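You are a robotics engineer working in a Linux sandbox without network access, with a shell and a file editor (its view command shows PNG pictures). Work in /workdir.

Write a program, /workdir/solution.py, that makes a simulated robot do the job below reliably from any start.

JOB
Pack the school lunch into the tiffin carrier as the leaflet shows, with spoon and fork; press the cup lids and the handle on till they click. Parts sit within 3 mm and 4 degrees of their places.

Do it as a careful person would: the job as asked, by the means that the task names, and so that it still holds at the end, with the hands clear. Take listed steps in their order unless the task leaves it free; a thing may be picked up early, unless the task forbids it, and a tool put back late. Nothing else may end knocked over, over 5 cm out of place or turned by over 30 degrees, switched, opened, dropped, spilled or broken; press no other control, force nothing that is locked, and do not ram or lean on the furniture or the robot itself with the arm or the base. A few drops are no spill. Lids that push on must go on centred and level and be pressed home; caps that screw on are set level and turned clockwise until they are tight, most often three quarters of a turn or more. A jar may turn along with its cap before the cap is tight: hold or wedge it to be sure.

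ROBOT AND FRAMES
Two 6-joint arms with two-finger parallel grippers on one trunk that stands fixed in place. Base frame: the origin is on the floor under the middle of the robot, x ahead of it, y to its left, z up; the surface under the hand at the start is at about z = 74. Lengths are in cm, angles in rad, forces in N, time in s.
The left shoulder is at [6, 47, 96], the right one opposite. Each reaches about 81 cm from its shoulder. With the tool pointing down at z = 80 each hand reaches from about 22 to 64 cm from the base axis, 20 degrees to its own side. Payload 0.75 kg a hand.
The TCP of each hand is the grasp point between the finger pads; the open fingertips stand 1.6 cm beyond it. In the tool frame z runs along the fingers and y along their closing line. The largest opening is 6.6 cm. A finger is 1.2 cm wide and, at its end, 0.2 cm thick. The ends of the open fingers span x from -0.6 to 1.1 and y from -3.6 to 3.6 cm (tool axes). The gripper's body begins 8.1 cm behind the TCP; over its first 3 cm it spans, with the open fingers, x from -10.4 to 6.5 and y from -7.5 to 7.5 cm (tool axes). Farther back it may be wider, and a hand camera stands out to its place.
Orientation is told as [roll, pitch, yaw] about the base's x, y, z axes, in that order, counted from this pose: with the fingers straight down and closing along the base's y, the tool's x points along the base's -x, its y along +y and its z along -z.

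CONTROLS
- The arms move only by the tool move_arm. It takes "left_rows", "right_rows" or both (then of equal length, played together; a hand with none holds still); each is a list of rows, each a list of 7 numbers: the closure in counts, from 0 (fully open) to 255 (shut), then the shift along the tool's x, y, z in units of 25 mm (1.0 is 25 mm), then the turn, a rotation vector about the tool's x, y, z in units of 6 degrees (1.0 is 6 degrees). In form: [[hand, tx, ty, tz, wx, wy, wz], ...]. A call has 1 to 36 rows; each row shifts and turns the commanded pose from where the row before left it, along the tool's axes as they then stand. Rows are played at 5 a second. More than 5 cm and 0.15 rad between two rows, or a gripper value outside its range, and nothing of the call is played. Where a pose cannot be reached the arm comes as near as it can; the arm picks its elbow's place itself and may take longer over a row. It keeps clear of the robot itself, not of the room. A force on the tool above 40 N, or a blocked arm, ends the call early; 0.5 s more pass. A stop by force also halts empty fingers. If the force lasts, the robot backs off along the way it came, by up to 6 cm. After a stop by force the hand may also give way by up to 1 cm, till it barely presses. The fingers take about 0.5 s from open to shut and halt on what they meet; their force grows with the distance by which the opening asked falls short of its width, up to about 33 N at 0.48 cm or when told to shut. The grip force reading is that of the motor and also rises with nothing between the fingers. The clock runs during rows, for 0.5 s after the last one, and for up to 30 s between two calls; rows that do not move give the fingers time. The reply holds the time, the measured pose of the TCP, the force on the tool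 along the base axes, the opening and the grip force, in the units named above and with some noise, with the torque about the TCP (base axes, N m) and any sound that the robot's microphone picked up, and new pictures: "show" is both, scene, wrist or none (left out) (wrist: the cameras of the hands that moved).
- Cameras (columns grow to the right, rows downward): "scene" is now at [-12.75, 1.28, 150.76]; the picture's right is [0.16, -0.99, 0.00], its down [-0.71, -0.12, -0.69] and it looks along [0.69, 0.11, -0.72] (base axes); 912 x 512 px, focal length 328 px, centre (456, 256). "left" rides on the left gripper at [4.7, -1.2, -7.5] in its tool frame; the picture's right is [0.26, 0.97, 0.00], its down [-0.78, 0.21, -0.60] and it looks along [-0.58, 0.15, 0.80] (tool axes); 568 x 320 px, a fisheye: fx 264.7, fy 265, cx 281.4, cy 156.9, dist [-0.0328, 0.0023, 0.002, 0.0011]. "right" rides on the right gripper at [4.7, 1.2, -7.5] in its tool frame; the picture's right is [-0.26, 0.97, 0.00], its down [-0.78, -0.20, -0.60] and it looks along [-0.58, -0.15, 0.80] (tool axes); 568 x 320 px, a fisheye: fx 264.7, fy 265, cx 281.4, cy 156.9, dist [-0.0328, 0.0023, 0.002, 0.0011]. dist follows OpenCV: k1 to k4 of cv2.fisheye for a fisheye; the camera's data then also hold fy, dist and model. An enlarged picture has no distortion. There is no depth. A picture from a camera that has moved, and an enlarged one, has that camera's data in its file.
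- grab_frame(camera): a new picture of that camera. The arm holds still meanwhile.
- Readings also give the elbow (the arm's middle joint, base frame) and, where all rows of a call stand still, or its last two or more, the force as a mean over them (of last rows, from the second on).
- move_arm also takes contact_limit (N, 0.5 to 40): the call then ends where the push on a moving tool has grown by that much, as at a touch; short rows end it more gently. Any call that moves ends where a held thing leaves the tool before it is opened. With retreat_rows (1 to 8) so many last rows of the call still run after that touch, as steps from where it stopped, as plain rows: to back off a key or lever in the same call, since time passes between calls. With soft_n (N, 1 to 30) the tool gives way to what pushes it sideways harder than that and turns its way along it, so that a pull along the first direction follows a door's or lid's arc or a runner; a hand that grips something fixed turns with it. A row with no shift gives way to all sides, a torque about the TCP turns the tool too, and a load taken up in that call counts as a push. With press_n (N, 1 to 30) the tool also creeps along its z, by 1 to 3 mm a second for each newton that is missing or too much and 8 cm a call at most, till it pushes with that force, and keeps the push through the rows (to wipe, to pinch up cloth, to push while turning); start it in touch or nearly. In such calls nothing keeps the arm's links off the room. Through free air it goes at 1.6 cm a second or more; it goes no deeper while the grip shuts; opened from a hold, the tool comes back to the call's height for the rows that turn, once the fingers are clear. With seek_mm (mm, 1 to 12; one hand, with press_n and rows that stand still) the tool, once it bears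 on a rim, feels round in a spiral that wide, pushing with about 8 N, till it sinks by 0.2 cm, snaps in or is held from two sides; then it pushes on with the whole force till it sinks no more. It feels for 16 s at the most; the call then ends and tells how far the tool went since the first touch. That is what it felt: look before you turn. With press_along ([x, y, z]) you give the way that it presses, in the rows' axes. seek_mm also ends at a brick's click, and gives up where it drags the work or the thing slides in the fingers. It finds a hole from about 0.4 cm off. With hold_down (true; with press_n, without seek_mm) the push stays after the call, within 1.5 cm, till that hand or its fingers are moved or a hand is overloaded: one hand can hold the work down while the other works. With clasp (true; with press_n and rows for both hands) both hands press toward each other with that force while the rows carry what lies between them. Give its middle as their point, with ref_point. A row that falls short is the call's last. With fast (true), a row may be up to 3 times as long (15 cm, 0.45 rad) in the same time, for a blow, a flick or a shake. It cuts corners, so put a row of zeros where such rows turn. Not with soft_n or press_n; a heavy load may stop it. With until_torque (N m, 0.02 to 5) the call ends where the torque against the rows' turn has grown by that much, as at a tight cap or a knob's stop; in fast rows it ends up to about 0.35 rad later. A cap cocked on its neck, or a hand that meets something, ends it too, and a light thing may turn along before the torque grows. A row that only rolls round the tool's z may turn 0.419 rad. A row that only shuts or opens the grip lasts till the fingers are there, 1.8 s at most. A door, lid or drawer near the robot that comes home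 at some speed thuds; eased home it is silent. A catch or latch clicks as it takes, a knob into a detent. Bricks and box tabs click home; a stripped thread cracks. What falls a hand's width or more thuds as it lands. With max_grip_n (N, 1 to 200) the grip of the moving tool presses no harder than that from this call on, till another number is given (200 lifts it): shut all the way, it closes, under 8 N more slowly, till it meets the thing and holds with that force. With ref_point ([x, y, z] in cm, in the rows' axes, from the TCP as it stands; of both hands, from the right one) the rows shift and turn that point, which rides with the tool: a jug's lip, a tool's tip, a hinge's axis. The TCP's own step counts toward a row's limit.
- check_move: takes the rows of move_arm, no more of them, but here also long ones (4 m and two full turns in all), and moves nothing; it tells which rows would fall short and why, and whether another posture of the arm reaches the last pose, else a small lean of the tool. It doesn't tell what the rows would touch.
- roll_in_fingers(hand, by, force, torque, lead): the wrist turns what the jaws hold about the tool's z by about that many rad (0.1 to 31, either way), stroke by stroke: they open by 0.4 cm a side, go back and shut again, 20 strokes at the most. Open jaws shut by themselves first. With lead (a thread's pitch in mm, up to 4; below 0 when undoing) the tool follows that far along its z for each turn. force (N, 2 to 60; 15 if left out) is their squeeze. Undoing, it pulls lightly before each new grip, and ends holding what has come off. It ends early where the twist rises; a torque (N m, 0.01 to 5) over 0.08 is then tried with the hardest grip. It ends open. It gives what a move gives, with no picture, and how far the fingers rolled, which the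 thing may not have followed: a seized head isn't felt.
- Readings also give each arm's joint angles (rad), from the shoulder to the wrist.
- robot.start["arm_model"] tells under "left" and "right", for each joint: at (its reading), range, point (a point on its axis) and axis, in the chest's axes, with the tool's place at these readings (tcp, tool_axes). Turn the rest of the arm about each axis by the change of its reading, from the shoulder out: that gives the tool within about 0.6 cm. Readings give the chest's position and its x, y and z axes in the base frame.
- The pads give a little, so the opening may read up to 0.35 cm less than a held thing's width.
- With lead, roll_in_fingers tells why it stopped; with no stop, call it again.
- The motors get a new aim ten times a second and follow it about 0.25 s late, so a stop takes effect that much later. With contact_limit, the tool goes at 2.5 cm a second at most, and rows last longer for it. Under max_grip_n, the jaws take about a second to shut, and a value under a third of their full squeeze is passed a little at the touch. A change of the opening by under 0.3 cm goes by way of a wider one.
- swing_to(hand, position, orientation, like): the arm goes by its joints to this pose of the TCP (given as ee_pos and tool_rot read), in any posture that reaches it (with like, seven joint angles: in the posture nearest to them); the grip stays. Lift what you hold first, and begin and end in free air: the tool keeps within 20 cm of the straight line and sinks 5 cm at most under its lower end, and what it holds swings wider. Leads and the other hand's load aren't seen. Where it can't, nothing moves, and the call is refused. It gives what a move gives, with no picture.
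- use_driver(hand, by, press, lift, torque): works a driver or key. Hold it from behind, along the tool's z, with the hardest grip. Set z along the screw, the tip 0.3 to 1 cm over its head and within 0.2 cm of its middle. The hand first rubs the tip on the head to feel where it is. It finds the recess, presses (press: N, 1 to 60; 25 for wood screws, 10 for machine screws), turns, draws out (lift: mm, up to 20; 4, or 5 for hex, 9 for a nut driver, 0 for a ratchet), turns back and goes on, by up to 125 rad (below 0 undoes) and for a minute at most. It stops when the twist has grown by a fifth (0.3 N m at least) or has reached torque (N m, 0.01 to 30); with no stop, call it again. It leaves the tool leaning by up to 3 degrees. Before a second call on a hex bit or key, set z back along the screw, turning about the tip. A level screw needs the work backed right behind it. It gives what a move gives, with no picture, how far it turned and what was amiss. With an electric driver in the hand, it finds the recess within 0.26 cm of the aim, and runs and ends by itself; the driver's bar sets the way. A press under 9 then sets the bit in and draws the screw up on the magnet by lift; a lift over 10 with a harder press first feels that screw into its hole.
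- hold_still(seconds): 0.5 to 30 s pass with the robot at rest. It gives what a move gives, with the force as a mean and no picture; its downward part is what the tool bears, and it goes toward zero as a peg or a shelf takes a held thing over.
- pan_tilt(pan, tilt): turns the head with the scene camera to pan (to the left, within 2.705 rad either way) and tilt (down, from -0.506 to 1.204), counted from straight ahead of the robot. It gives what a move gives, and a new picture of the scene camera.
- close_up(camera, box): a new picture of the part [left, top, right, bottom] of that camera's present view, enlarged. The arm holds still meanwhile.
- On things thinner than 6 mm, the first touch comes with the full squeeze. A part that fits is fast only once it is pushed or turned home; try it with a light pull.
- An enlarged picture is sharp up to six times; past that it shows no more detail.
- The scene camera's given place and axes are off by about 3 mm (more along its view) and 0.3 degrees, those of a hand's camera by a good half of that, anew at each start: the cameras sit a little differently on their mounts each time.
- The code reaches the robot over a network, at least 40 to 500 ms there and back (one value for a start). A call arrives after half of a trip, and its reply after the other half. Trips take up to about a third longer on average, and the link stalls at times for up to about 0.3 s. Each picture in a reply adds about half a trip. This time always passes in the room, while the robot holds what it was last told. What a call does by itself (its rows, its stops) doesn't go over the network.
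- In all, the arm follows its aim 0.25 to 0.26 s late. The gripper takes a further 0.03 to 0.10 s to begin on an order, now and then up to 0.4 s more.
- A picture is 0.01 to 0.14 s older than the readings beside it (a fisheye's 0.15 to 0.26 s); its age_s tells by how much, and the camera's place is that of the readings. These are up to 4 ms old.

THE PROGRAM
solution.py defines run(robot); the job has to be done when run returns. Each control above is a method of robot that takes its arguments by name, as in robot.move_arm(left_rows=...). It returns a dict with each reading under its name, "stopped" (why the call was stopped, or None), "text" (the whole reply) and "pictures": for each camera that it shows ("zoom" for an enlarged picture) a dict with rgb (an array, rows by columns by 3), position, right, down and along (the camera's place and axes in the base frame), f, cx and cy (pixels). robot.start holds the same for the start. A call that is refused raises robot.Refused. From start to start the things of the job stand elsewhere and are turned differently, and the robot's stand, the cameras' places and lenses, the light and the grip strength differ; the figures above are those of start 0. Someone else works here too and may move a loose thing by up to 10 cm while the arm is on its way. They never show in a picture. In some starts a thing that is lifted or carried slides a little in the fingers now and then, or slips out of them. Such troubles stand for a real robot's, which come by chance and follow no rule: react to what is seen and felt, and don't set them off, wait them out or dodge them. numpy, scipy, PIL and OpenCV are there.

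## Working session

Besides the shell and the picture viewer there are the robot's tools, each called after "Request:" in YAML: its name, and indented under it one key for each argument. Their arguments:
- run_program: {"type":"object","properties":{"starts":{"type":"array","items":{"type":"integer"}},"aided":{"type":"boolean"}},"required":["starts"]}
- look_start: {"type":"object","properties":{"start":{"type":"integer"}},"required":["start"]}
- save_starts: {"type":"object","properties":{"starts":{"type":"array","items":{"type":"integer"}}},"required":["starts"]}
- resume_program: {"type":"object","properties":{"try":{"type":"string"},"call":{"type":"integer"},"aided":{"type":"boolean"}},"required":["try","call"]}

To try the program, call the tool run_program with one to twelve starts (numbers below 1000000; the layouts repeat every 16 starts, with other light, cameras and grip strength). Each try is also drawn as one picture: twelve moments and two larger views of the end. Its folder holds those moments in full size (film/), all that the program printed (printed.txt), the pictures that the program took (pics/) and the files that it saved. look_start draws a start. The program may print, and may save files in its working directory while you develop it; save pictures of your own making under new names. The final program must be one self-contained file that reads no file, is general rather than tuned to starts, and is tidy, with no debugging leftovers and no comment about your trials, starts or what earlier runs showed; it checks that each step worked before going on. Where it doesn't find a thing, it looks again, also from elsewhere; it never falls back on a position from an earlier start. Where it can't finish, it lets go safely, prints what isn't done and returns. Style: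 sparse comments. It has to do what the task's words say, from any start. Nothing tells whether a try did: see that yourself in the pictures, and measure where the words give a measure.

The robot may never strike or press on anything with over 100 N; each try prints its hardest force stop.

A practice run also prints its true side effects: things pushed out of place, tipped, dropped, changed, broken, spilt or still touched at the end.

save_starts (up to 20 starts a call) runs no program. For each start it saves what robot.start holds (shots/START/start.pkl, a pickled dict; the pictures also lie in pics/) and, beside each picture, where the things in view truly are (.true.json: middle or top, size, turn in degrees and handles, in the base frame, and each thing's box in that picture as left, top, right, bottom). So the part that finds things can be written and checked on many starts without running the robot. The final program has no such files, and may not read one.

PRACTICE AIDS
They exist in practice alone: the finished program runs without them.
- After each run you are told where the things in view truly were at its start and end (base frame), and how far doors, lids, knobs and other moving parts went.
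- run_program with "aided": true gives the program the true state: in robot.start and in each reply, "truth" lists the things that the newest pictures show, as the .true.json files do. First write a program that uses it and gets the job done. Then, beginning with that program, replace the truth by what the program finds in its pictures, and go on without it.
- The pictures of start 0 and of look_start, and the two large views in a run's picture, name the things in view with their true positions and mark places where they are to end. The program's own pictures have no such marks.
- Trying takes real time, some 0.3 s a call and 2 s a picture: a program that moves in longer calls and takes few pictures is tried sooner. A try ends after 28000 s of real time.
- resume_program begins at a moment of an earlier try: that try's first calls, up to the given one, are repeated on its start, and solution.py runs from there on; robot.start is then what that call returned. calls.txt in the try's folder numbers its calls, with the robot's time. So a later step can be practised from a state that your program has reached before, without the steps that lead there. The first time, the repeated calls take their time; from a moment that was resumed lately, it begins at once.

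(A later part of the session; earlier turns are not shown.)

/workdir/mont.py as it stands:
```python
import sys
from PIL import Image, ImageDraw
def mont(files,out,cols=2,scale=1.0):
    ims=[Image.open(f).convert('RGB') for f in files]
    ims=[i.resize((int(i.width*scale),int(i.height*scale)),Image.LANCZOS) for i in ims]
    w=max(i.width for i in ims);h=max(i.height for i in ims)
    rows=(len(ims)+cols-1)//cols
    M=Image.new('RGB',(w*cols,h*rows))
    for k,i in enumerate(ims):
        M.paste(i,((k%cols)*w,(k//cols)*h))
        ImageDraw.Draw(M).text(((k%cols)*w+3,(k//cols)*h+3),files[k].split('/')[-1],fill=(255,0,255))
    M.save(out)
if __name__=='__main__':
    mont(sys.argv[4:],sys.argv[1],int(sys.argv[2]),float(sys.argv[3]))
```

```bash
cd /workdir; ls runs/038_start134/pics | grep png | tail -24 | tr '\n' ' '; tail -32 runs/038_start134/calls.txt | tr '\n' ';'; P=runs/038_start131/pics; python3 mont.py /tmp/m1.png 3 0.75 $P/626_left.png $P/634_left.png $P/638_left.png $P/635_zoom.png $P/639_zoom.png $P/646_zoom.png $P/648_zoom.png $P/649_zoom.png $P/651_zoom.png; ls dev
```

```text
461_zoom.png 465_left.png 466_zoom.png 468_left.png 469_zoom.png 471_left.png 472_zoom.png 477_left.png 478_zoom.png 483_right.png 484_zoom.png 486_right.png 487_zoom.png 495_right.png 496_zoom.png 500_zoom.png 501_zoom.png 502_zoom.png 503_zoom.png 504_zoom.png 505_zoom.png 506_zoom.png 508_zoom.png 509_zoom.png 431 714.3 s move_arm;432 714.5 s grab_frame;433 715.0 s close_up;434 721.6 s move_arm;435 726.1 s move_arm;436 727.5 s move_arm;437 727.8 s grab_frame;438 728.3 s close_up;439 730.4 s move_arm;440 730.6 s grab_frame;441 731.0 s close_up;442 732.4 s move_arm;443 734.6 s move_arm;444 735.8 s move_arm;445 737.0 s move_arm;446 738.2 s move_arm;447 740.0 s move_arm;448 742.4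 s move_arm;449 742.6 s grab_frame;450 743.1 s close_up;451 746.2 s move_arm;452 747.2 s swing_to;453 752.0 s move_arm;454 752.3 s close_up;455 754.4 s close_up;456 756.4 s close_up;457 758.4 s close_up;458 760.4 s close_up;459 762.4 s close_up;460 764.4 s close_up;461 766.4 s close_up;462 768.3 s close_up;audit.py
cal2.pkl
cal6.pkl
calb2.pkl
calb6.pkl
calc6.pkl
cfg.json
e1.py
e2.py
ed.py
exp1.py
harness.py
hull.py
jl.py
leaf.png
leafmos.png
lib.py
meas.py
o1.txt
o2.txt
probe_base.py
rec.py
s1.py
s2.py
s_frit.py
s_regrip.py
t1.py
t10.py
t100.py
t101.py
t102.py
t103.py
t104.py
t105.py
t106.py
t107.py
t108.py
t109.py
t11.py
t110.py
t111.py
t112.py
t113.py
t114.py
t115.py
t116.py
t117.py
t118.py
t119.py
t12.py
t120.py
t121.py
t122.py
t123.py
t124.py
t125.py
t13.py
t14.py
t15.py
t16.py
t17.py
t18.py
t19.py
t2.py
t20.py
t21.py
t22.py
t23.py
t24.py
t25.py
t26.py
t27.py
t28.py
t29.py
t3.py
t30.py
t31.py
t32.py
t33.py
t34.py
t35.py
t36.py
t37.py
t38.py
t4.py
t40.py
t41.py
t42.py
t43.py
t44.py
t45.py
t46.py
t5.py
t50.py
t51.py
t52.py
t53.py
t54.py
t55.py
t56.py
t57.py
t58.py
t59.py
t6.py
t60.py
t61.py
t62.py
t63.py
t64.py
t65.py
t66.py
t67.py
t68.py
t69.py
t7.py
t70.py
t71.py
t72.py
t8.py
t80.py
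t81.py
t82.py
t83.py
t84.py
t85.py
t86.py
t87.py
t88.py
t89.py
t9.py
t90.py
t91.py
t92.py
t93.py
t94.py
t95.py
t96.py
t97.py
t98.py
t99.py
util.py
verdict.py
vis0.py
```

View /tmp/m1.png

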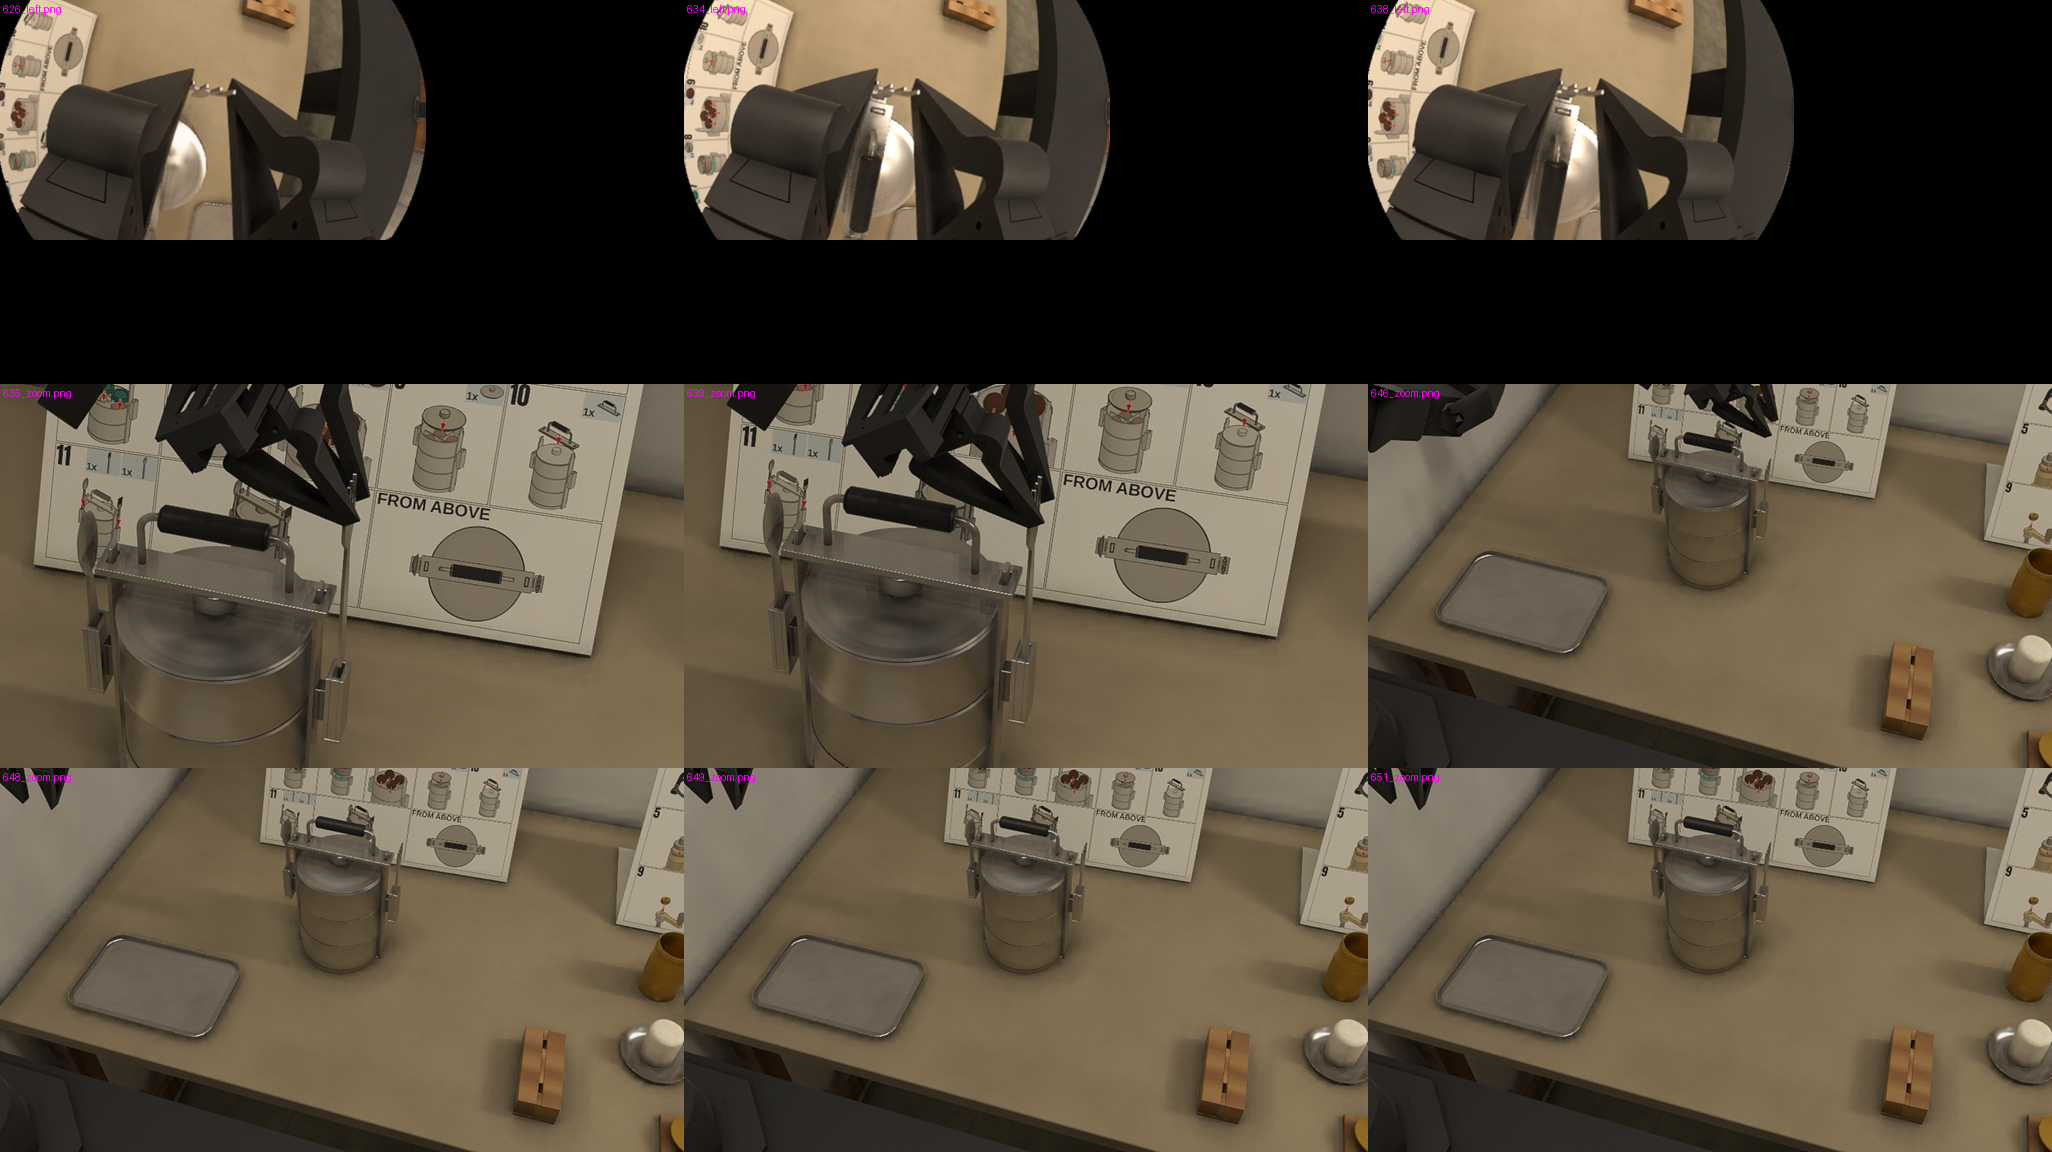

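```bash
cd /workdir; cat src/d_vision.py; sed -n 1,99p src/a_geom.py
```

```text
# ---------------------------------------------------------------- vision

TABLE_COLOUR = np.array([165, 152, 128]) / 255
BEARINGS = 8


class Camera:
    """A camera with the shift and turn by which its given place is off."""

    likely = 0

    def __init__(self, spread, gain=None):
        self.spread, self.gain = np.array(spread), gain
        self.errors = np.zeros(6)

    def camera(self, given, errors):
        return given @ twist(errors)


def straightened(picture, f=280.0, size=(840, 480)):
    """A fisheye picture as a pinhole camera would take it."""
    lens = np.array([[picture["f"], 0, picture["cx"]], [0, picture["fy"], picture["cy"]], [0, 0, 1]])
    pinhole = np.array([[f, 0, size[0] / 2], [0, f, size[1] / 2], [0, 0, 1]])
    x, y = cv2.fisheye.initUndistortRectifyMap(lens, np.array(picture["dist"], float), np.eye(3), pinhole, size, cv2.CV_32F)
    rgb = cv2.remap(picture["rgb"], x, y, cv2.INTER_CUBIC, borderMode=cv2.BORDER_REPLICATE)
    filled = (y > 2) & (y < len(picture["rgb"]) - 3)
    return {**picture, "rgb": rgb, "filled": filled, "f": f, "cx": size[0] / 2 + 0.5, "cy": size[1] / 2 + 0.5}


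class View:
    """A picture, the camera that took it, and the solids, placed from that camera, that may hide things in it."""

    def __init__(self, picture, owner, state, blockers=()):
        self.owner, self.state, self.blockers = owner, state, list(blockers)
        self.f, self.centre = picture["f"], np.array([picture["cx"], picture["cy"]]) - 0.5
        self.size = np.array(picture["rgb"].shape[1::-1])
        self.filled = np.pad(picture.get("filled", np.ones(self.size[::-1], bool))[4:-4, 4:-4], 4)
        self.update()
        rgb = picture["rgb"].astype(np.float32) / 255
        if owner.gain is None:
            owner.gain = (TABLE_COLOUR / self.table_colour(rgb)).astype(np.float32)
        rgb = cv2.GaussianBlur(rgb * owner.gain, (0, 0), 0.7)
        self.hsv = cv2.cvtColor(rgb, cv2.COLOR_RGB2HSV)
        self.lab = cv2.cvtColor(np.clip(rgb * 0.85, 0, 1), cv2.COLOR_RGB2Lab)

    def update(self):
        self.pose = self.owner.camera(self.state, self.owner.errors)
        self.eye = self.pose[:3, 3]

    def table_colour(self, rgb):
        grid = np.stack(np.meshgrid(np.arange(30, 66.0), np.arange(-15, 58.0), TABLE), -1).reshape(-1, 3)
        grid = grid[self.sees(grid)]
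        return np.median(self.pick(rgb, self.project(grid)), axis=0)

    def depth(self, points):
        return (points - self.eye) @ self.pose[:3, 2]

    def project(self, points):
        local = (points - self.eye) @ self.pose[:3, :3]
        return self.centre + self.f * local[..., :2] / np.maximum(local[..., 2:], 0.1)

    def onto(self, pixels, z):
        rays = np.column_stack([(np.atleast_2d(pixels) - self.centre) / self.f, np.ones(len(np.atleast_2d(pixels)))])
        rays = rays @ self.pose[:3, :3].T
        return self.eye + rays * ((z - self.eye[2]) / np.minimum(rays[:, 2:], -1e-3))

    def pick(self, image, pixels):
        at = np.clip(np.rint(pixels).astype(int), 0, self.size - 1)
        return image[at[..., 1], at[..., 0]]

    def sees(self, points, things=(), own=None):
        seen = (self.depth(points) > 2) & self.pick(self.filled, self.project(points))
        solids = [(solid, self.pose @ pose, 0.1) for solid, pose in self.blockers]
        for thing in things:
            rays, to = unit(points - self.eye), thing.middle() - self.eye
            if (np.linalg.norm(np.cross(rays, to), axis=1) < np.hypot(thing.shape.radius, thing.shape.height / 2)).any():
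                solids.append((thing.shape.solid, thing.pose, -0.04 if thing is own or thing.packed else 0.05))
        for solid, pose, grown in solids:
            if seen.any():
                back = inv(pose)
                seen[seen] = ~solid.hides(apply(back, points[seen]), apply(back, self.eye), grown)
        return seen

    def outline(self, thing, things=()):
        """The edges of a thing that should show: point, direction, outward side and tone, in its own frame."""
        shape = thing.shape
        rays = unit(shape.skins[:, :3] - apply(inv(thing.pose), self.eye))
        rim = np.abs((rays * shape.skins[:, 3:6]).sum(1)) < 0.04
        skin = shape.skins[rim]
        marks = np.vstack([shape.edges, np.hstack([skin[:, :3], unit(np.cross(skin[:, 3:6], rays[rim])), skin[:, 3:]])])
        return marks[self.sees(apply(thing.pose, marks[:, :3]), {thing, *things}, thing)]

    def normals(self, pose, marks):
        points = apply(pose, marks[:, :3])
        pixels = self.project(points)
        along = unit(self.project(points + 0.01 * marks[:, 3:6] @ pose[:3, :3].T) - pixels)
        across = along[:, ::-1] * [1, -1]
        out = self.project(points + 0.01 * marks[:, 6:9] @ pose[:3, :3].T) - pixels
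        return points, pixels, across * np.where((across * out).sum(1, keepdims=True) < 0, -1, 1)

    def peaks(self, pixels, across, tones, reach):
        """Edges that cross the normal through each pixel: their offsets and strengths (0 to 1)."""
        offsets = np.arange(-reach - 1.5, reach + 1.6, 0.5)
        track = pixels[:, None] + across[:, None] * offsets[:, None]
        aside = across[:, None, ::-1] * [1, -1]
        rows = [cv2.remap(self.lab, (track + k * aside).astype(np.float32), None, cv2.INTER_LINEAR,
                          borderMode=cv2.BORDER_REPLICATE) for k in (-1.5, 0, 1.5)]
        mean = sum(rows) / 3
        slope = (mean[:, :-4] - mean[:, 4:]) / 2
        power = np.where(tones.any(1)[:, None], (slope * tones[:, None]).sum(2), np.linalg.norm(slope, axis=2))
        a, b, c = power[:, :-2], power[:, 1:-1], power[:, 2:]
        skew = np.linalg.norm(rows[0] - rows[2], axis=2)[:, 3:-3] / 3
        clear = np.maximum(b - skew - 0.3, 0) * (b > a) * (b >= c)
        return offsets[3:-3] + np.clip(0.25 * (a - c) / np.minimum(a - 2 * b + c, -1e-6), -0.5, 0.5), clear / (clear + 1.5)

    @functools.lru_cache(16)
    def edge_maps(self, slack):
        """For each bearing of an edge's normal, how much more edge there is near a pixel than round about (per cent)."""
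        dx, dy = (cv2.Sobel(self.lab, cv2.CV_32F, i, 1 - i) / 8 for i in (1, 0))
        xx, xy, yy = (cv2.GaussianBlur((a * b).sum(2), (0, 0), 1.2) for a, b in ((dx, dx), (dx, dy), (dy, dy)))
        maps = []
        for angle in np.arange(BEARINGS, dtype=np.float32) * np.float32(np.pi / BEARINGS):
            across = np.cos(angle) ** 2 * xx + np.sin(2 * angle) * xy + np.sin(angle) ** 2 * yy
            clear = np.maximum(np.sqrt(np.abs(across)) - 1.6 * np.sqrt(np.abs(xx + yy - across)) - 0.1, 0)
            near = cv2.dilate(clear / (clear + 1), cv2.getStructuringElement(cv2.MORPH_ELLIPSE, (slack | 1,) * 2))
            near = cv2.GaussianBlur(near, (0, 0), slack / 2)
            maps.append(np.rint(100 * (near - 0.6 * cv2.blur(near, (6 * slack + 9,) * 2)) * self.filled).astype(np.int8))
        return np.dstack(maps)

    def match(self, pixels, across, slack):
        """The mean edge value for each set of pixels."""
        bearing = np.rint(np.arctan2(across[:, 1], across[:, 0]) / np.pi * BEARINGS).astype(int) % BEARINGS
        x, y = np.moveaxis(np.clip(np.rint(pixels).astype(int), 0, self.size - 1), -1, 0)
        return self.edge_maps(int(np.clip(round(slack), 1, 12)))[y, x, bearing].mean(-1) / 100

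    def colour(self, name):
        hue, strength, value = self.hsv.transpose(2, 0, 1)
        low, high, pale, deep, dim, bright = COLOURS[name]
        return ((hue - low) % 360 <= high - low) & (strength >= pale) & (strength <= deep) & (value >= dim) & (value <= bright)


# Ranges of hue, saturation and value, with the table's colour made the same in all pictures.
COLOURS = {"fritter": (5, 33, 0.52, 1, 0.15, 0.9), "yolk": (38, 62, 0.45, 1, 0.6, 9), "sauce": (340, 371, 0.4, 1, 0.25, 9),
           "teal": (150, 205, 0.25, 1, 0.15, 9), "black": (0, 360, 0, 0.45, 0, 0.36), "wood": (15, 37, 0.36, 0.75, 0.25, 9),
           "stew": (38, 75, 0.12, 0.45, 0.9, 9), "noodle": (25, 60, 0.5, 1, 0.2, 9), "white": (0, 360, 0, 0.16, 0.68, 9),
           "steel": (0, 360, 0, 0.155, 0.3, 9), "bright": (0, 360, 0, 1, 0.72, 9), "table": (27, 51, 0.16, 0.36, 0.25, 0.9)}


class Loose:
    """Things that move as one in a fit, by a shift and turn about `pivot` that lies within about `spread` of `likely`."""

    def __init__(self, things, spread, pivot=None, riders=(), likely=0):
        self.things, self.spread, self.likely = things, np.maximum(spread, 1e-5), likely
        self.pivot = things[0].pose if pivot is None else pivot
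        self.homes = {thing: thing.pose for thing in (*things, *riders)}
        self.errors = np.zeros(6)
        self.support, self.count, self.doubt = 0.0, 0, self.spread

    def update(self):
        moved = self.pivot @ twist(self.errors) @ inv(self.pivot)
        for thing, home in self.homes.items():
            thing.pose = moved @ home

    def undo(self):
        self.errors = np.zeros(6)
        self.update()

    def shows(self):
        """Whether enough of it was in view to judge by."""
        return self.count >= (120 if self.things[0].kind == "frame" else 25)


def adjust(views, groups, others=(), cameras=(), reach=0.3):
    """Moves the groups, and the cameras named, till the things' edges lie on those in the pictures."""
    unknowns = [*groups, *cameras]
    ends = np.cumsum([0] + [len(unknown.spread) for unknown in unknowns])
    slots = {unknown: slice(a, b) for unknown, a, b in zip(unknowns, ends, ends[1:])}
    spread = np.concatenate([unknown.spread for unknown in unknowns])
    everything = {*others, *(thing for group in groups for thing in group.things)}
    widths = [*np.geomspace(max(reach, 0.05), 0.04, 3 + int(reach * 12)), 0.03, 0.03]
    for round_, width in enumerate(widths):
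        if round_ in (0, len(widths) - 3):
            sights = [(view, group, thing, view.outline(thing, everything))
                      for view in views for group in groups for thing in group.things]
        levers = {view: camera_levers(view) for view in views if view.owner in cameras}
        normal = np.diag(spread ** -2.0)
        pull = np.concatenate([unknown.likely - unknown.errors for unknown in unknowns]) / spread ** 2
        tally = {group: np.zeros(2) for group in groups}
        for view, group, thing, marks in sights:
            if len(marks) < 4:
                continue
            points, pixels, across = view.normals(thing.pose, marks)
            depth = np.maximum(view.depth(points), 1)
            scale = view.f / depth
            blur = np.clip(width * scale, 0.8, 14)
            offsets, strength = view.peaks(pixels, across, marks[:, 9:], np.ceil(2.5 * blur.max()))
            weights = strength * np.exp(-0.5 * (offsets / blur[:, None]) ** 2)
            total = weights.sum(1)
            target = (weights * offsets).sum(1) / (total + 1e-9)
            trust = total / (total + 0.25) / (0.3 + (0.025 * scale) ** 2 + 0.1 * blur ** 2) / 3
            tally[group] += (((strength > 0.2) & (np.abs(offsets) < np.maximum(1.1, 0.06 * scale)[:, None])).any(1).sum(), len(marks))
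            # From afar, a thing's size in the picture is too unsure a sign of its distance.
            spots = pixels if depth.min() < 60 else pixels.mean(0)
            slope = np.column_stack([across * scale[:, None], -((spots - view.centre) * across).sum(1) / depth])
            slope = slope @ view.pose[:3, :3].T
            rows = np.zeros((len(marks), len(spread)))
            about = group.pivot @ shift(*group.errors[:3])
            rows[:, slots[group]] = np.hstack([slope @ about[:3, :3], np.cross(points - about[:3, 3], slope) @ about[:3, :3]])
            if view in levers:
                rows[:, slots[view.owner]] = -np.hstack([slope, np.cross(points - view.eye, slope)]) @ levers[view]
            normal += rows.T @ (rows * trust[:, None])
            pull += rows.T @ (target * trust)
        step = np.linalg.solve(normal, pull)
        for unknown in unknowns:
            unknown.errors = unknown.errors + step[slots[unknown]]
        for item in [*groups, *views]:
            item.update()
    doubt = np.sqrt(np.diag(np.linalg.inv(normal)))
    for group in groups:
        group.count, group.doubt = tally[group][1], doubt[slots[group]]
        group.support = tally[group][0] / max(group.count, 1)


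def camera_levers(view):
    """How each unknown of a camera shifts and turns it."""
    errors = view.owner.errors
    nudged = [view.owner.camera(view.state, errors + 1e-4 * unit_step) for unit_step in np.eye(len(errors))]
    turns = [T[:3, :3] @ view.pose[:3, :3].T for T in nudged]
    return np.array([[*(T[:3, 3] - view.eye), R[2, 1], R[0, 2], R[1, 0]] for T, R in zip(nudged, turns)]).T / 1e-4


def scan(views, thing, reach, step, yaws=(0,), others=()):
    """Slides and turns a thing to where its edges fit the pictures best; gives how well they do."""
    steps = np.arange(-round(reach / step), round(reach / step) + 1) * step
    moves = np.stack(np.meshgrid(steps, steps, 0), -1).reshape(-1, 3)
    home, best, middle = thing.pose, (-1, thing.pose), shift(*thing.middle())
    for yaw in yaws:
        thing.pose = middle @ turn(2, yaw) @ inv(middle) @ home
        scores, count = np.zeros(len(moves)), 0
        for view in views:
            marks = view.outline(thing, others)
            if len(marks) >= 10:
                points, _, across = view.normals(thing.pose, marks[::len(marks) // 110 + 1])
                slack = 1.2 * step * view.f / view.depth(home[:3, 3])
                scores += view.match(view.project(points + moves[:, None]), across, slack) * len(marks)
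                count += len(marks)
        if count and scores.max() / (count + 10) > best[0]:
            best = scores.max() / (count + 10), shift(*moves[scores.argmax()]) @ thing.pose
    thing.pose = best[1]
    return best[0]


def aim_roughly(view, things, reach):
    """Points of the things, and where the picture shows them if its camera is turned by up to `reach`."""
    marks = [view.normals(thing.pose, view.outline(thing, things)) for thing in things]
    points, across = (np.vstack([mark[i] for mark in marks]) for i in (0, 2))
    points, across = points[::len(points) // 300 + 1], across[::len(points) // 300 + 1]
    local, best = apply(inv(view.pose), points), np.zeros(3)
    for span in (reach, reach / 5):
        steps = np.linspace(-span, span, 21)
        turns = best + np.stack(np.meshgrid(steps, steps, steps[2::4] * 0.8), -1).reshape(-1, 3)
        rays = local @ Rotation.from_rotvec(turns).as_matrix()
        pixels = view.centre + view.f * rays[..., :2] / rays[..., 2:]
        scores = view.match(pixels, across, max(3, span * view.f / 6))
        best = turns[scores.argmax()]
    return points[::10], pixels[scores.argmax()][::10]


def calibrate_roughly(arm, views, things):
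    for reach in (0.16, 0.06):
        matches = [aim_roughly(view, things, reach) for view in views]

        def misfit(errors):
            arm.errors = errors * arm.spread
            misses = []
            for view, (points, pixels) in zip(views, matches):
                view.update()
                miss = (view.project(points) - pixels).ravel() / 4
                misses.append(miss / (1 + np.mean(miss ** 2)) ** 0.4)
            return np.concatenate([errors, *misses])
        misfit(least_squares(misfit, arm.errors / arm.spread, max_nfev=30).x)
"""Packs the tiffin carrier as its leaflet shows. Lengths are in cm, angles in rad; poses are 4 x 4 matrices."""
import copy
import functools
import itertools
import re
from typing import NamedTuple

import cv2
import numpy as np
from numpy.linalg import inv
from scipy.ndimage import binary_erosion
from scipy.optimize import least_squares
from scipy.spatial import ConvexHull, cKDTree
from scipy.spatial.transform import Rotation

TABLE = 74.0
DOWN = np.diag([-1.0, 1.0, -1.0, 1.0])
UP = np.array([0.0, 0.0, 1.0])


class Trouble(Exception):
    """A step that did not work and may be tried again."""


class Slipped(Trouble):
    """A load that has left the fingers."""


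class GiveUp(Exception):
    """A step that cannot be done."""


def shift(x=0.0, y=0.0, z=0.0):
    T = np.eye(4)
    T[:3, 3] = x, y, z
    return T


def turn(axis, angle):
    T = np.eye(4)
    i, j = (axis + 1) % 3, (axis + 2) % 3
    T[i, i] = T[j, j] = np.cos(angle)
    T[j, i] = np.sin(angle)
    T[i, j] = -T[j, i]
    return T


def twist(x):
    """The pose for a shift and a rotation vector."""
    T = shift(*x[:3])
    T[:3, :3] = cv2.Rodrigues(np.array(x[3:6], float))[0]
    return T


def untwist(T):
    return np.r_[T[:3, 3], Rotation.from_matrix(T[:3, :3]).as_rotvec()]


def apply(T, points):
    return np.asarray(points, float) @ T[:3, :3].T + T[:3, 3]


def flat(x, y, z=TABLE, yaw=0.0):
    return shift(x, y, z) @ turn(2, yaw)


def yaw_of(T):
    return np.arctan2(T[1, 0], T[0, 0])


def lean_of(T):
    return np.arccos(np.clip(T[2, 2], -1, 1))


def level(T):
    return flat(*T[:3, 3], yaw_of(T))


def wrap(angle, period=2 * np.pi):
    return (angle + period / 2) % period - period / 2


def unit(v):
    return v / (np.linalg.norm(v, axis=-1, keepdims=True) + 1e-12)


def apart(A, B):
    return np.linalg.norm(A[:2, 3] - B[:2, 3])


def first(items):
    return items[0]


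def between(A, B, step=1.0, angle=0.08):
    """Poses on the straight way from A (left out) to B."""
    x = untwist(inv(A) @ B)
    n = int(max(np.linalg.norm(x[:3]) / step, np.linalg.norm(x[3:]) / angle)) + 1
    return [A @ twist(x * i / n) for i in range(1, n)] + [B]
```

```bash
cd /workdir; P=runs/038_start134/pics; python3 mont.py /tmp/m1.png 2 0.9 $P/495_right.png $P/496_zoom.png $P/500_zoom.png $P/501_zoom.png; cat dev/t125.py | head -70; cat dev/util.py | head -80; cat build.py
```

```text
# how well a slide of the cutlery is measured
from lib import *
import re
def run_sight(run,n,d,multi):
    c=fitcase(run,n); views,groups,things=c['views'],c['groups'],c['things']; load=groups[0].things[0]; about=[g.things[0] for g in groups[1:]]
    gz=(inv(load.pose)@groups[0].pivot)[2,3]; load.pose=shift(z=d)@load.pose; sup=''
    def mk(doubt):
        s=GRIP_SPREAD*doubt; return Loose([load],np.r_[[s[0]]*3,[s[4]]*2,.002],load.pose@shift(z=gz))
    if multi:
        home=load.pose; res=[]
        for s in (0,.4,.8,1.2):
            load.pose=shift(z=-s)@home; h=mk(1); adjust(views,[h],things,reach=.3); res.append((h.support-multi*np.sum((h.errors/h.spread)**2)-.02*bool(s),s))
        load.pose=shift(z=-max(res)[1])@home; sup=' '.join('%.2f'%r[0] for r in res)
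    doubtful=[]
    for doubt,reach in((1,.5),(4,.7),(8,1.4)):
        held=mk(doubt if load in doubtful else 1); gs=[Loose([t],[.12,.12,0,0,0,.018],riders=[r for r in g.homes if r is not t]) for t,g in zip(about,groups[1:])]
        adjust(views,[held,*gs],things,[views[0].owner],reach)
        doubtful=[g.things[0] for g in(held,*gs) if g.support<.5 and g.shows() or np.abs(g.errors/g.spread).max()>2.5]
        if not doubtful: break
    return (inv(about[0].pose)@load.pose)[:3,3],held.support,sup
for run in sys.argv[1:]:
    L=open(rundir(run)+'/log.txt').read().splitlines()
    for i,l in enumerate(L):
        m=re.search('PUT (spoon|fork)',l)
        if m:
            n=[int(x[:4]) for x in L[i:] if ' fit ' in x]; n=sorted(set(n))[:2]
            for n in n:
                ref,s,_=run_sight(run,n,0,0); print(run,m.group(1),n,ref,'%.2f'%s)
                for d in (0,.55,1.1):
                    o=[]
                    for multi in (0,.005):
                        p,s,sup=run_sight(run,n,d,multi); o.append('%s %.2f %s'%(p-ref,s,sup))
                    print('    ',d,' || '.join(o),flush=True)
import json,glob,pickle,os,sys
import numpy as np, cv2
from PIL import Image
sys.path.insert(0,'/workdir/dev')
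def loadpic(path):
    d=json.load(open(path.replace('.png','.json')))
    d={k:(np.array(v,float) if isinstance(v,list) else v) for k,v in d.items()}
    d['rgb']=np.array(Image.open(path).convert('RGB')); d['path']=path
    return d
def truth(s):
    T={}
    for c in ['scene','left','right']:
        for t in json.load(open(f'/workdir/shots/{s%16}/pics/000_{c}.true.json'))['things']:
            T[(t['name'],tuple(t['centre']))]=t
    return list(T.values())
def zooms(D):
    log=pickle.load(open(D+'/log.pkl','rb')); fs=sorted(glob.glob(D+'/pics/*_zoom.png'),key=lambda f:int(os.path.basename(f).split('_')[0])); out=[]; last=None;i=0
    for n,k,r in log:
        if 'left_ee_pos' in r: last=r
        if n=='close_up':
            p=loadpic(fs[i]); i+=1; p.update(r['pictures']['zoom']); p['cam']=k['camera']; p['state']=last; out.append(p)
    return out
import glob,sys,json
src=''.join(open(f).read() for f in sorted(glob.glob('/workdir/src/*.py')))
if sys.argv[1:2]!=['final']:
    src+=open('/workdir/dev/harness.py').read()
    json.dump(eval('dict(%s)'%','.join(sys.argv[1:])),open('/workdir/dev/cfg.json','w'))
open('/workdir/solution.py','w').write(src); compile(src,'s','exec')
```

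View /tmp/m1.png

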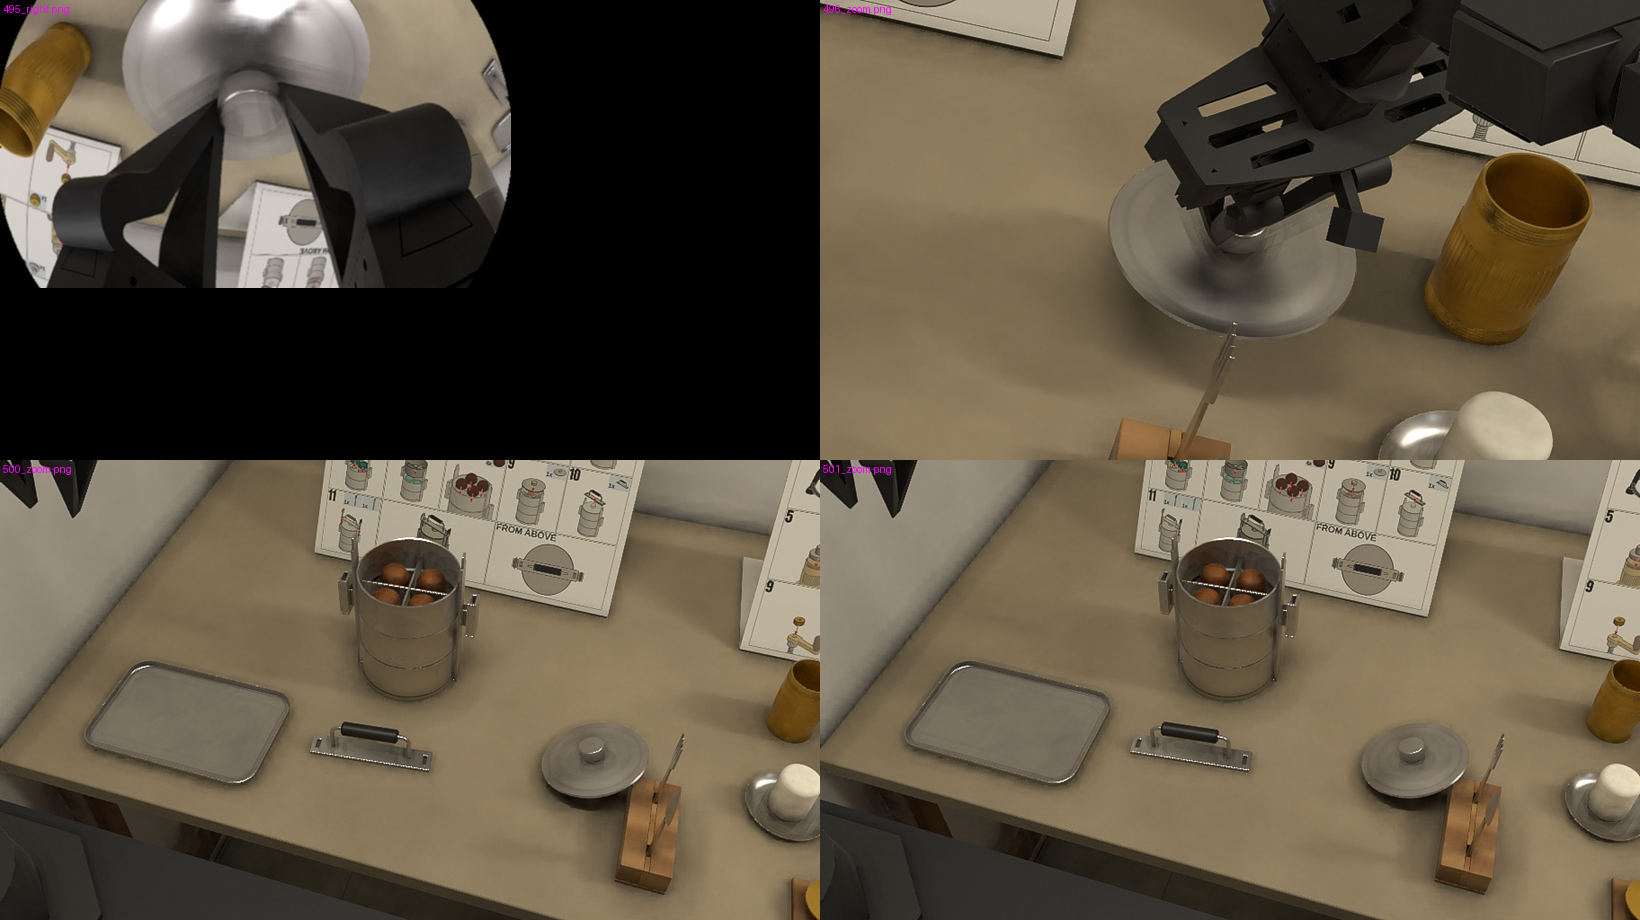

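```bash
cd /workdir; cat src/c_arm.py | sed -n 1,280p
```

```text
# ---------------------------------------------------------------- arms

DEAD_BAND = np.array([4.0, 12.5, 6.5, 1.5, 1.5, 5.0]) * 1e-3
GIVE = np.array([6.0, 2.05, 2.3, 10.0, 9.3, 10.0]) * 1e-5
STICK = np.array([1.3, 2.0, 3.0, 1.0, 1.0, 1.5]) * 1e-3


class Link:
    """The robot, with its newest readings, and whether something has clicked."""

    def __init__(self, robot):
        self.robot = robot
        self.now = robot.start
        self.clicked = False

    def call(self, name, **arguments):
        try:
            reply = getattr(self.robot, name)(**arguments)
        except self.robot.Refused as why:
            raise Trouble(f"{name} was refused: {why}")
        if "left_ee_pos" in reply:
            self.now = reply
        self.clicked |= bool(re.search("click|snap", str(reply.get("heard"))))
        return reply


class Arm:
    # The likely size of an arm's errors: joint zeros, base shift and tilt, camera shift and turn.
    spread = np.r_[0.04, 0.02, 0.02, 0.07, 0.07, 0.07, 1.2, 1.2, 0.6, 0.004, 0.004, 1e-5, [0.17] * 3, [0.003] * 3]
    likely = 0

    def __init__(self, link, side):
        self.link, self.side = link, side
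        self.sign = 1 if side == "right" else -1
        model = link.now["arm_model"][side]
        points = np.array(model["point"])
        self.shoulder = points[1] + link.now["chest position"]
        self.upper = np.linalg.norm(points[3] - points[1])
        self.fore = np.linalg.norm(points[5] - points[3])
        self.hand = np.linalg.norm(model["tcp"] - points[5])
        reach = points[3] - points[1]
        self.crook = np.arccos(reach[2] / self.upper) - model["at"][1]
        self.limits = np.delete(model["range"], 2, 0)
        self.mount = inv(self.read_pose()) @ camera_pose(link.now["pictures"][side])
        self.errors = np.zeros(len(self.spread))
        self.nudge = np.eye(4)
        self.gain = None
        self.aim = self.read_pose()
        self.aim_known = False
        self.slack = np.zeros(6)
        self.bias = np.array([0, -0.0025, 0.001, 0, 0, 0])
        self.band = DEAD_BAND.copy()
        self.goal = self.read_joints()
        self.closure = 0
        self.load = None
        self.grip = None
        self.hold = None
        self.way_out = []
        self.push = 0.0
        self.push_point = (0, 0, TIP)

    def reading(self, name):
        return self.link.now[f"{self.side}_{name}"]

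    @property
    def gap(self):
        return self.reading("finger_gap")

    def read_pose(self):
        T = shift(*self.reading("ee_pos"))
        T[:3, :3] = Rotation.from_euler("xyz", self.reading("tool_rot")).as_matrix()
        return T @ DOWN

    def read_joints(self):
        q = np.delete(self.reading("joint angles"), 2)
        fine = self.solve(self.read_pose())
        return fine if fine is not None and np.abs(fine - q).max() < 0.02 else q

    def chain(self, q):
        """Elbow, wrist and tool frames for these joint angles."""
        s = self.sign
        elbow = shift(*self.shoulder) @ turn(2, s * q[0]) @ turn(1, q[1] + self.crook) @ shift(z=self.upper)
        wrist = elbow @ turn(1, q[2] - self.crook) @ shift(z=self.fore) @ turn(2, s * q[3])
        return elbow, wrist, wrist @ turn(1, q[4]) @ turn(2, s * q[5]) @ shift(z=self.hand)

    def solve(self, T):
        w = T[:3, 3] - T[:3, 2] * self.hand - self.shoulder
        cos = (w @ w - self.upper ** 2 - self.fore ** 2) / (2 * self.upper * self.fore)
        if abs(cos) >= 1:
            return None
        bend, waist = np.arccos(cos), np.arctan2(w[1], w[0])
        rise = np.arctan2(np.hypot(w[0], w[1]), w[2]) - np.arctan2(self.fore * np.sin(bend), self.upper + self.fore * cos)
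        M = (turn(2, waist) @ turn(1, rise + bend)).T @ T
        return np.array([self.sign * waist, rise - self.crook, bend + self.crook, self.sign * np.arctan2(M[1, 2], M[0, 2]),
                         np.arccos(np.clip(M[2, 2], -1, 1)), self.sign * np.arctan2(M[2, 1], -M[2, 0])])

    def base(self, errors):
        return self.nudge @ shift(*self.shoulder) @ twist(errors[6:12]) @ shift(*-self.shoulder)

    def pose(self, q=None, errors=None):
        """Where the tool truly is."""
        q = self.read_joints() if q is None else q
        errors = self.errors if errors is None else errors
        return self.base(errors) @ self.chain(q + errors[:6])[2]

    def eye(self, errors=None):
        return self.mount @ twist((self.errors if errors is None else errors)[12:])

    def camera(self, q, errors):
        return self.pose(q, errors) @ self.eye(errors)

    def solid(self, gap=None, pieces=None):
        return hand_solid(self.sign, round(self.gap if gap is None else gap, 1), pieces)

    def body(self):
        """The solids that make up the arm, and their poses."""
        q = self.read_joints()
        elbow, wrist, _ = (self.base(self.errors) @ T for T in self.chain(q + self.errors[:6]))
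        return [(UPPER_ARM, elbow), (FOREARM, wrist), (self.solid(), self.pose(q))]

    def joints(self, T, bend=0.3):
        """Joint readings that put the tool truly at T; None if that is out of easy reach."""
        q = self.solve(inv(self.base(self.errors)) @ T)
        return q - self.errors[:6] if q is not None and self.easy(q - self.errors[:6], bend) else None

    def easy(self, q, bend=0.3):
        """Whether the elbow has at least this bend, and the other joints keep from their limits to match."""
        inside = (np.abs(q - self.limits.mean(1)) < np.ptp(self.limits, axis=1) / 2 - bend / 4).all()
        return inside and q[2] - self.crook > bend and 0.7 * bend < q[4] < 2.2 - bend / 2 and abs(q[3]) < 2.2 - bend

    def reaching(self, T, point=(0, 0, TIP), bend=0.12):
        """The tool's pose T; at the end of the arm's reach, it leans a little about a point of the tool."""
        pivot = shift(*apply(T, point))
        axis = unit(np.cross(pivot[:3, 3] - self.shoulder, UP))
        for least, lean in itertools.product((bend, min(bend, 0.12)), np.arange(0, 0.12, 0.01)):
            leaning = pivot @ twist(np.r_[0, 0, 0, lean * axis]) @ inv(pivot) @ T
            if self.joints(leaning, least) is not None:
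                return leaning
        raise Trouble(f"the {self.side} arm can't reach where it should go")

    def carrying(self, pose):
        """The tool's pose that has the load at this pose."""
        return self.reaching(pose @ inv(self.grip), self.grip[:3, 3], 0.3)

    def levers(self, q, point=(0, 0, 0)):
        """How each joint moves and turns a point of the tool (6 x 6), and the arm's frames."""
        elbow, wrist, tool = frames = self.chain(q)
        pitch = wrist[:3, 1]
        axes = np.array([UP * self.sign, elbow[:3, 1], elbow[:3, 1], wrist[:3, 2] * self.sign, pitch, tool[:3, 2] * self.sign])
        arms = apply(tool, point) - [self.shoulder, self.shoulder, elbow[:3, 3], *[wrist[:3, 3]] * 3]
        return np.vstack([np.cross(axes, arms).T, axes.T]), frames

    def sag(self, q):
        """How far the joints give way under the arm's weight, its load and the push that it is to give."""
        moves, (elbow, wrist, _) = self.levers(q, (-0.7, 0, -10))
        upper, fore = np.hypot(*(elbow[:2, 3] - self.shoulder[:2])), np.hypot(*(wrist[:2, 3] - elbow[:2, 3]))
        torque = -9.8 * moves[2] + [0, 12.7 * upper * np.sign(q[1] + self.crook) + 4.8 * fore, 4.8 * fore, 0, 0, 0]
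        if self.load:
            torque -= self.load.shape.weight * self.levers(q, self.grip[:3, 3])[0][2]
        if self.push:
            torque += self.push * self.levers(q, self.push_point)[0][2]
        return GIVE * torque

    def send(self, poses, rest=1, **options):
        aims = [self.aim]
        for T in poses:
            aims += between(aims[-1], T, 4.8, 0.145)
        aims += aims[-1:] * rest
        for i in range(0, len(aims) - 1, 36):
            part = aims[i:i + 37]
            steps = [untwist(inv(A) @ B) / np.repeat([2.5, np.radians(6)], 3) for A, B in zip(part, part[1:])]
            reply = self.link.call("move_arm", **{f"{self.side}_rows": [[self.closure, *map(float, x)] for x in steps]}, **options)
            self.aim = part[-1]
            why = reply["stopped"] or "out of reach" in reply["text"] and "out of reach"
            if why:
                self.forget_aim()
                raise (Slipped if re.search("slip|left the|leaves", why) else Trouble)(f"the {self.side} arm was stopped: {why}")

    def forget_aim(self):
        self.goal = self.read_joints()
        self.slack[:] = 0
        self.aim = self.chain(self.goal - self.sag(self.goal))[2]
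        self.aim_known = False

    def command(self, q):
        """The pose to ask for so that the joints come to rest at q, in spite of sag and friction."""
        self.slack = np.clip(self.slack + (q - self.goal) / 0.001, -1, 1)
        self.goal = q
        return self.chain(q - self.sag(q) + self.bias + self.slack * self.band)[2]

    def learn(self, driven):
        """Updates sag and friction from where the joints that were driven through free air came to rest."""
        short = np.clip(self.goal - self.read_joints(), -0.008, 0.008) * driven * (np.abs(self.slack) > 0.9)
        self.bias += short * [0.1, 0.4, 0.3, 0.03, 0.05, 0.03]
        self.band = np.clip(self.band + short * self.slack * [0.15, 0.15, 0.15, 0.03, 0.03, 0.05], DEAD_BAND / 2, DEAD_BAND * 2)

    def follow(self, path, speed=3.0, free=True):
        """Plays a path of joint angles, at about `speed` cm a row, with an easy start and end."""
        self.goal = self.read_joints()
        path = np.array([self.goal, *path])
        tools = [self.chain(q)[2] for q in path]
        steps = np.array([untwist(inv(A) @ B) for A, B in zip(tools, tools[1:])])
        cost = np.max([np.linalg.norm(steps[:, :3], axis=1) / speed,
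                       np.linalg.norm(steps[:, 3:], axis=1) / np.minimum(0.11, 0.05 * speed),
                       np.abs(np.diff(path, axis=0)).max(1) / 0.15], axis=0)
        along = np.r_[0, np.cumsum(cost + 1e-6)]
        n = int(along[-1] + (1.5 if along[-1] > 1 else 0)) + 1
        pace = np.minimum(np.minimum(np.arange(n), np.arange(n)[::-1]) * 0.45 + 0.4, 1)
        marks = np.cumsum(pace) / pace.sum() * along[-1]
        knots = np.column_stack([np.interp(marks, along, column) for column in path.T])
        self.send([self.command(q) for q in knots], rest=2)
        if free:
            if np.linalg.norm(self.miss(self.pose(path[-1]))[:3]) > 1.4:
                self.goal, self.aim_known = self.read_joints(), False
                raise Trouble(f"the {self.side} arm is held up by something")
            self.learn(np.abs(path[-1] - path[0]) > 0.004)

    def move(self, T, speed=1.5, free=True, via=()):
        corners = self.pose(), *via, T
        path = [self.joints(self.reaching(P, bend=0.08), 0.08) for A, B in zip(corners, corners[1:]) for P in between(A, B)]
        if np.abs(np.diff([self.read_joints(), *path], axis=0)).max() > 0.6:
            raise Trouble("a straight move is out of reach")
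        self.follow(path, speed, free)

    def miss(self, T, point=(0, 0, 0)):
        now = self.pose()
        return np.r_[apply(T, point) - apply(now, point), untwist(T @ inv(now))[3:]]

    def settle(self, T, point=(0, 0, 0), close=0.09, height=0.15, lean=0.02, yaw=0.02, tries=6):
        """Corrects by the readings till the tool's `point` is where T has it; joints that stick are moved only at need."""
        room = np.array([close, close, height, lean, lean, yaw])
        for attempt in range(tries + 1):
            miss = self.miss(T, point) / room
            if max(np.hypot(*miss[:2]), *np.abs(miss[2:])) < 1:
                return True
            if attempt == tries:
                return False
            q = self.read_joints()
            moves = self.levers(q + self.errors[:6], point)[0] / room[:, None]
            choices = []
            for used in itertools.product((False, True), repeat=6):
                part = moves * used
                step = np.linalg.solve(part.T @ part + np.eye(6), part.T @ miss)
                cost = np.sum((miss - part @ step) ** 2) + np.sum((part * STICK) ** 2)
                choices.append((cost + (0 if any(used) else 1e9), used, step))
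            _, used, step = min(choices, key=lambda choice: choice[0])
            self.slack, self.goal = np.where(used, np.sign(step), self.slack / 2), q + step
            self.send([self.command(self.goal)])
            self.learn(used)

    def anchor(self):
        """In free air: gives the arm a known aim again."""
        if not self.aim_known:
            self.swing(self.goal)

    def swing(self, q):
        self.goal = q
        self.slack[:] = 0
        self.aim = self.chain(q - self.sag(q))[2]
        rpy = Rotation.from_matrix((self.aim @ DOWN)[:3, :3]).as_euler("xyz")
        self.link.call("swing_to", hand=self.side, position=self.aim[:3, 3].tolist(), orientation=rpy.tolist(),
                       like=np.insert(q, 2, 0).tolist())
        self.aim_known = True

    def open(self, gap=FULL_GAP):
        self.closure = int(np.clip(round(255 * (1 - gap / FULL_GAP)), 0, 255))
        self.send([], rest=2)

    def shut(self, force):
        self.closure = 255
        self.send([], rest=4, max_grip_n=force)


def camera_pose(picture):
    u, _, v = np.linalg.svd(np.column_stack([picture[k] for k in ("right", "down", "along")]))
    T = shift(*picture["position"])
    T[:3, :3] = u @ v
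    return T
```

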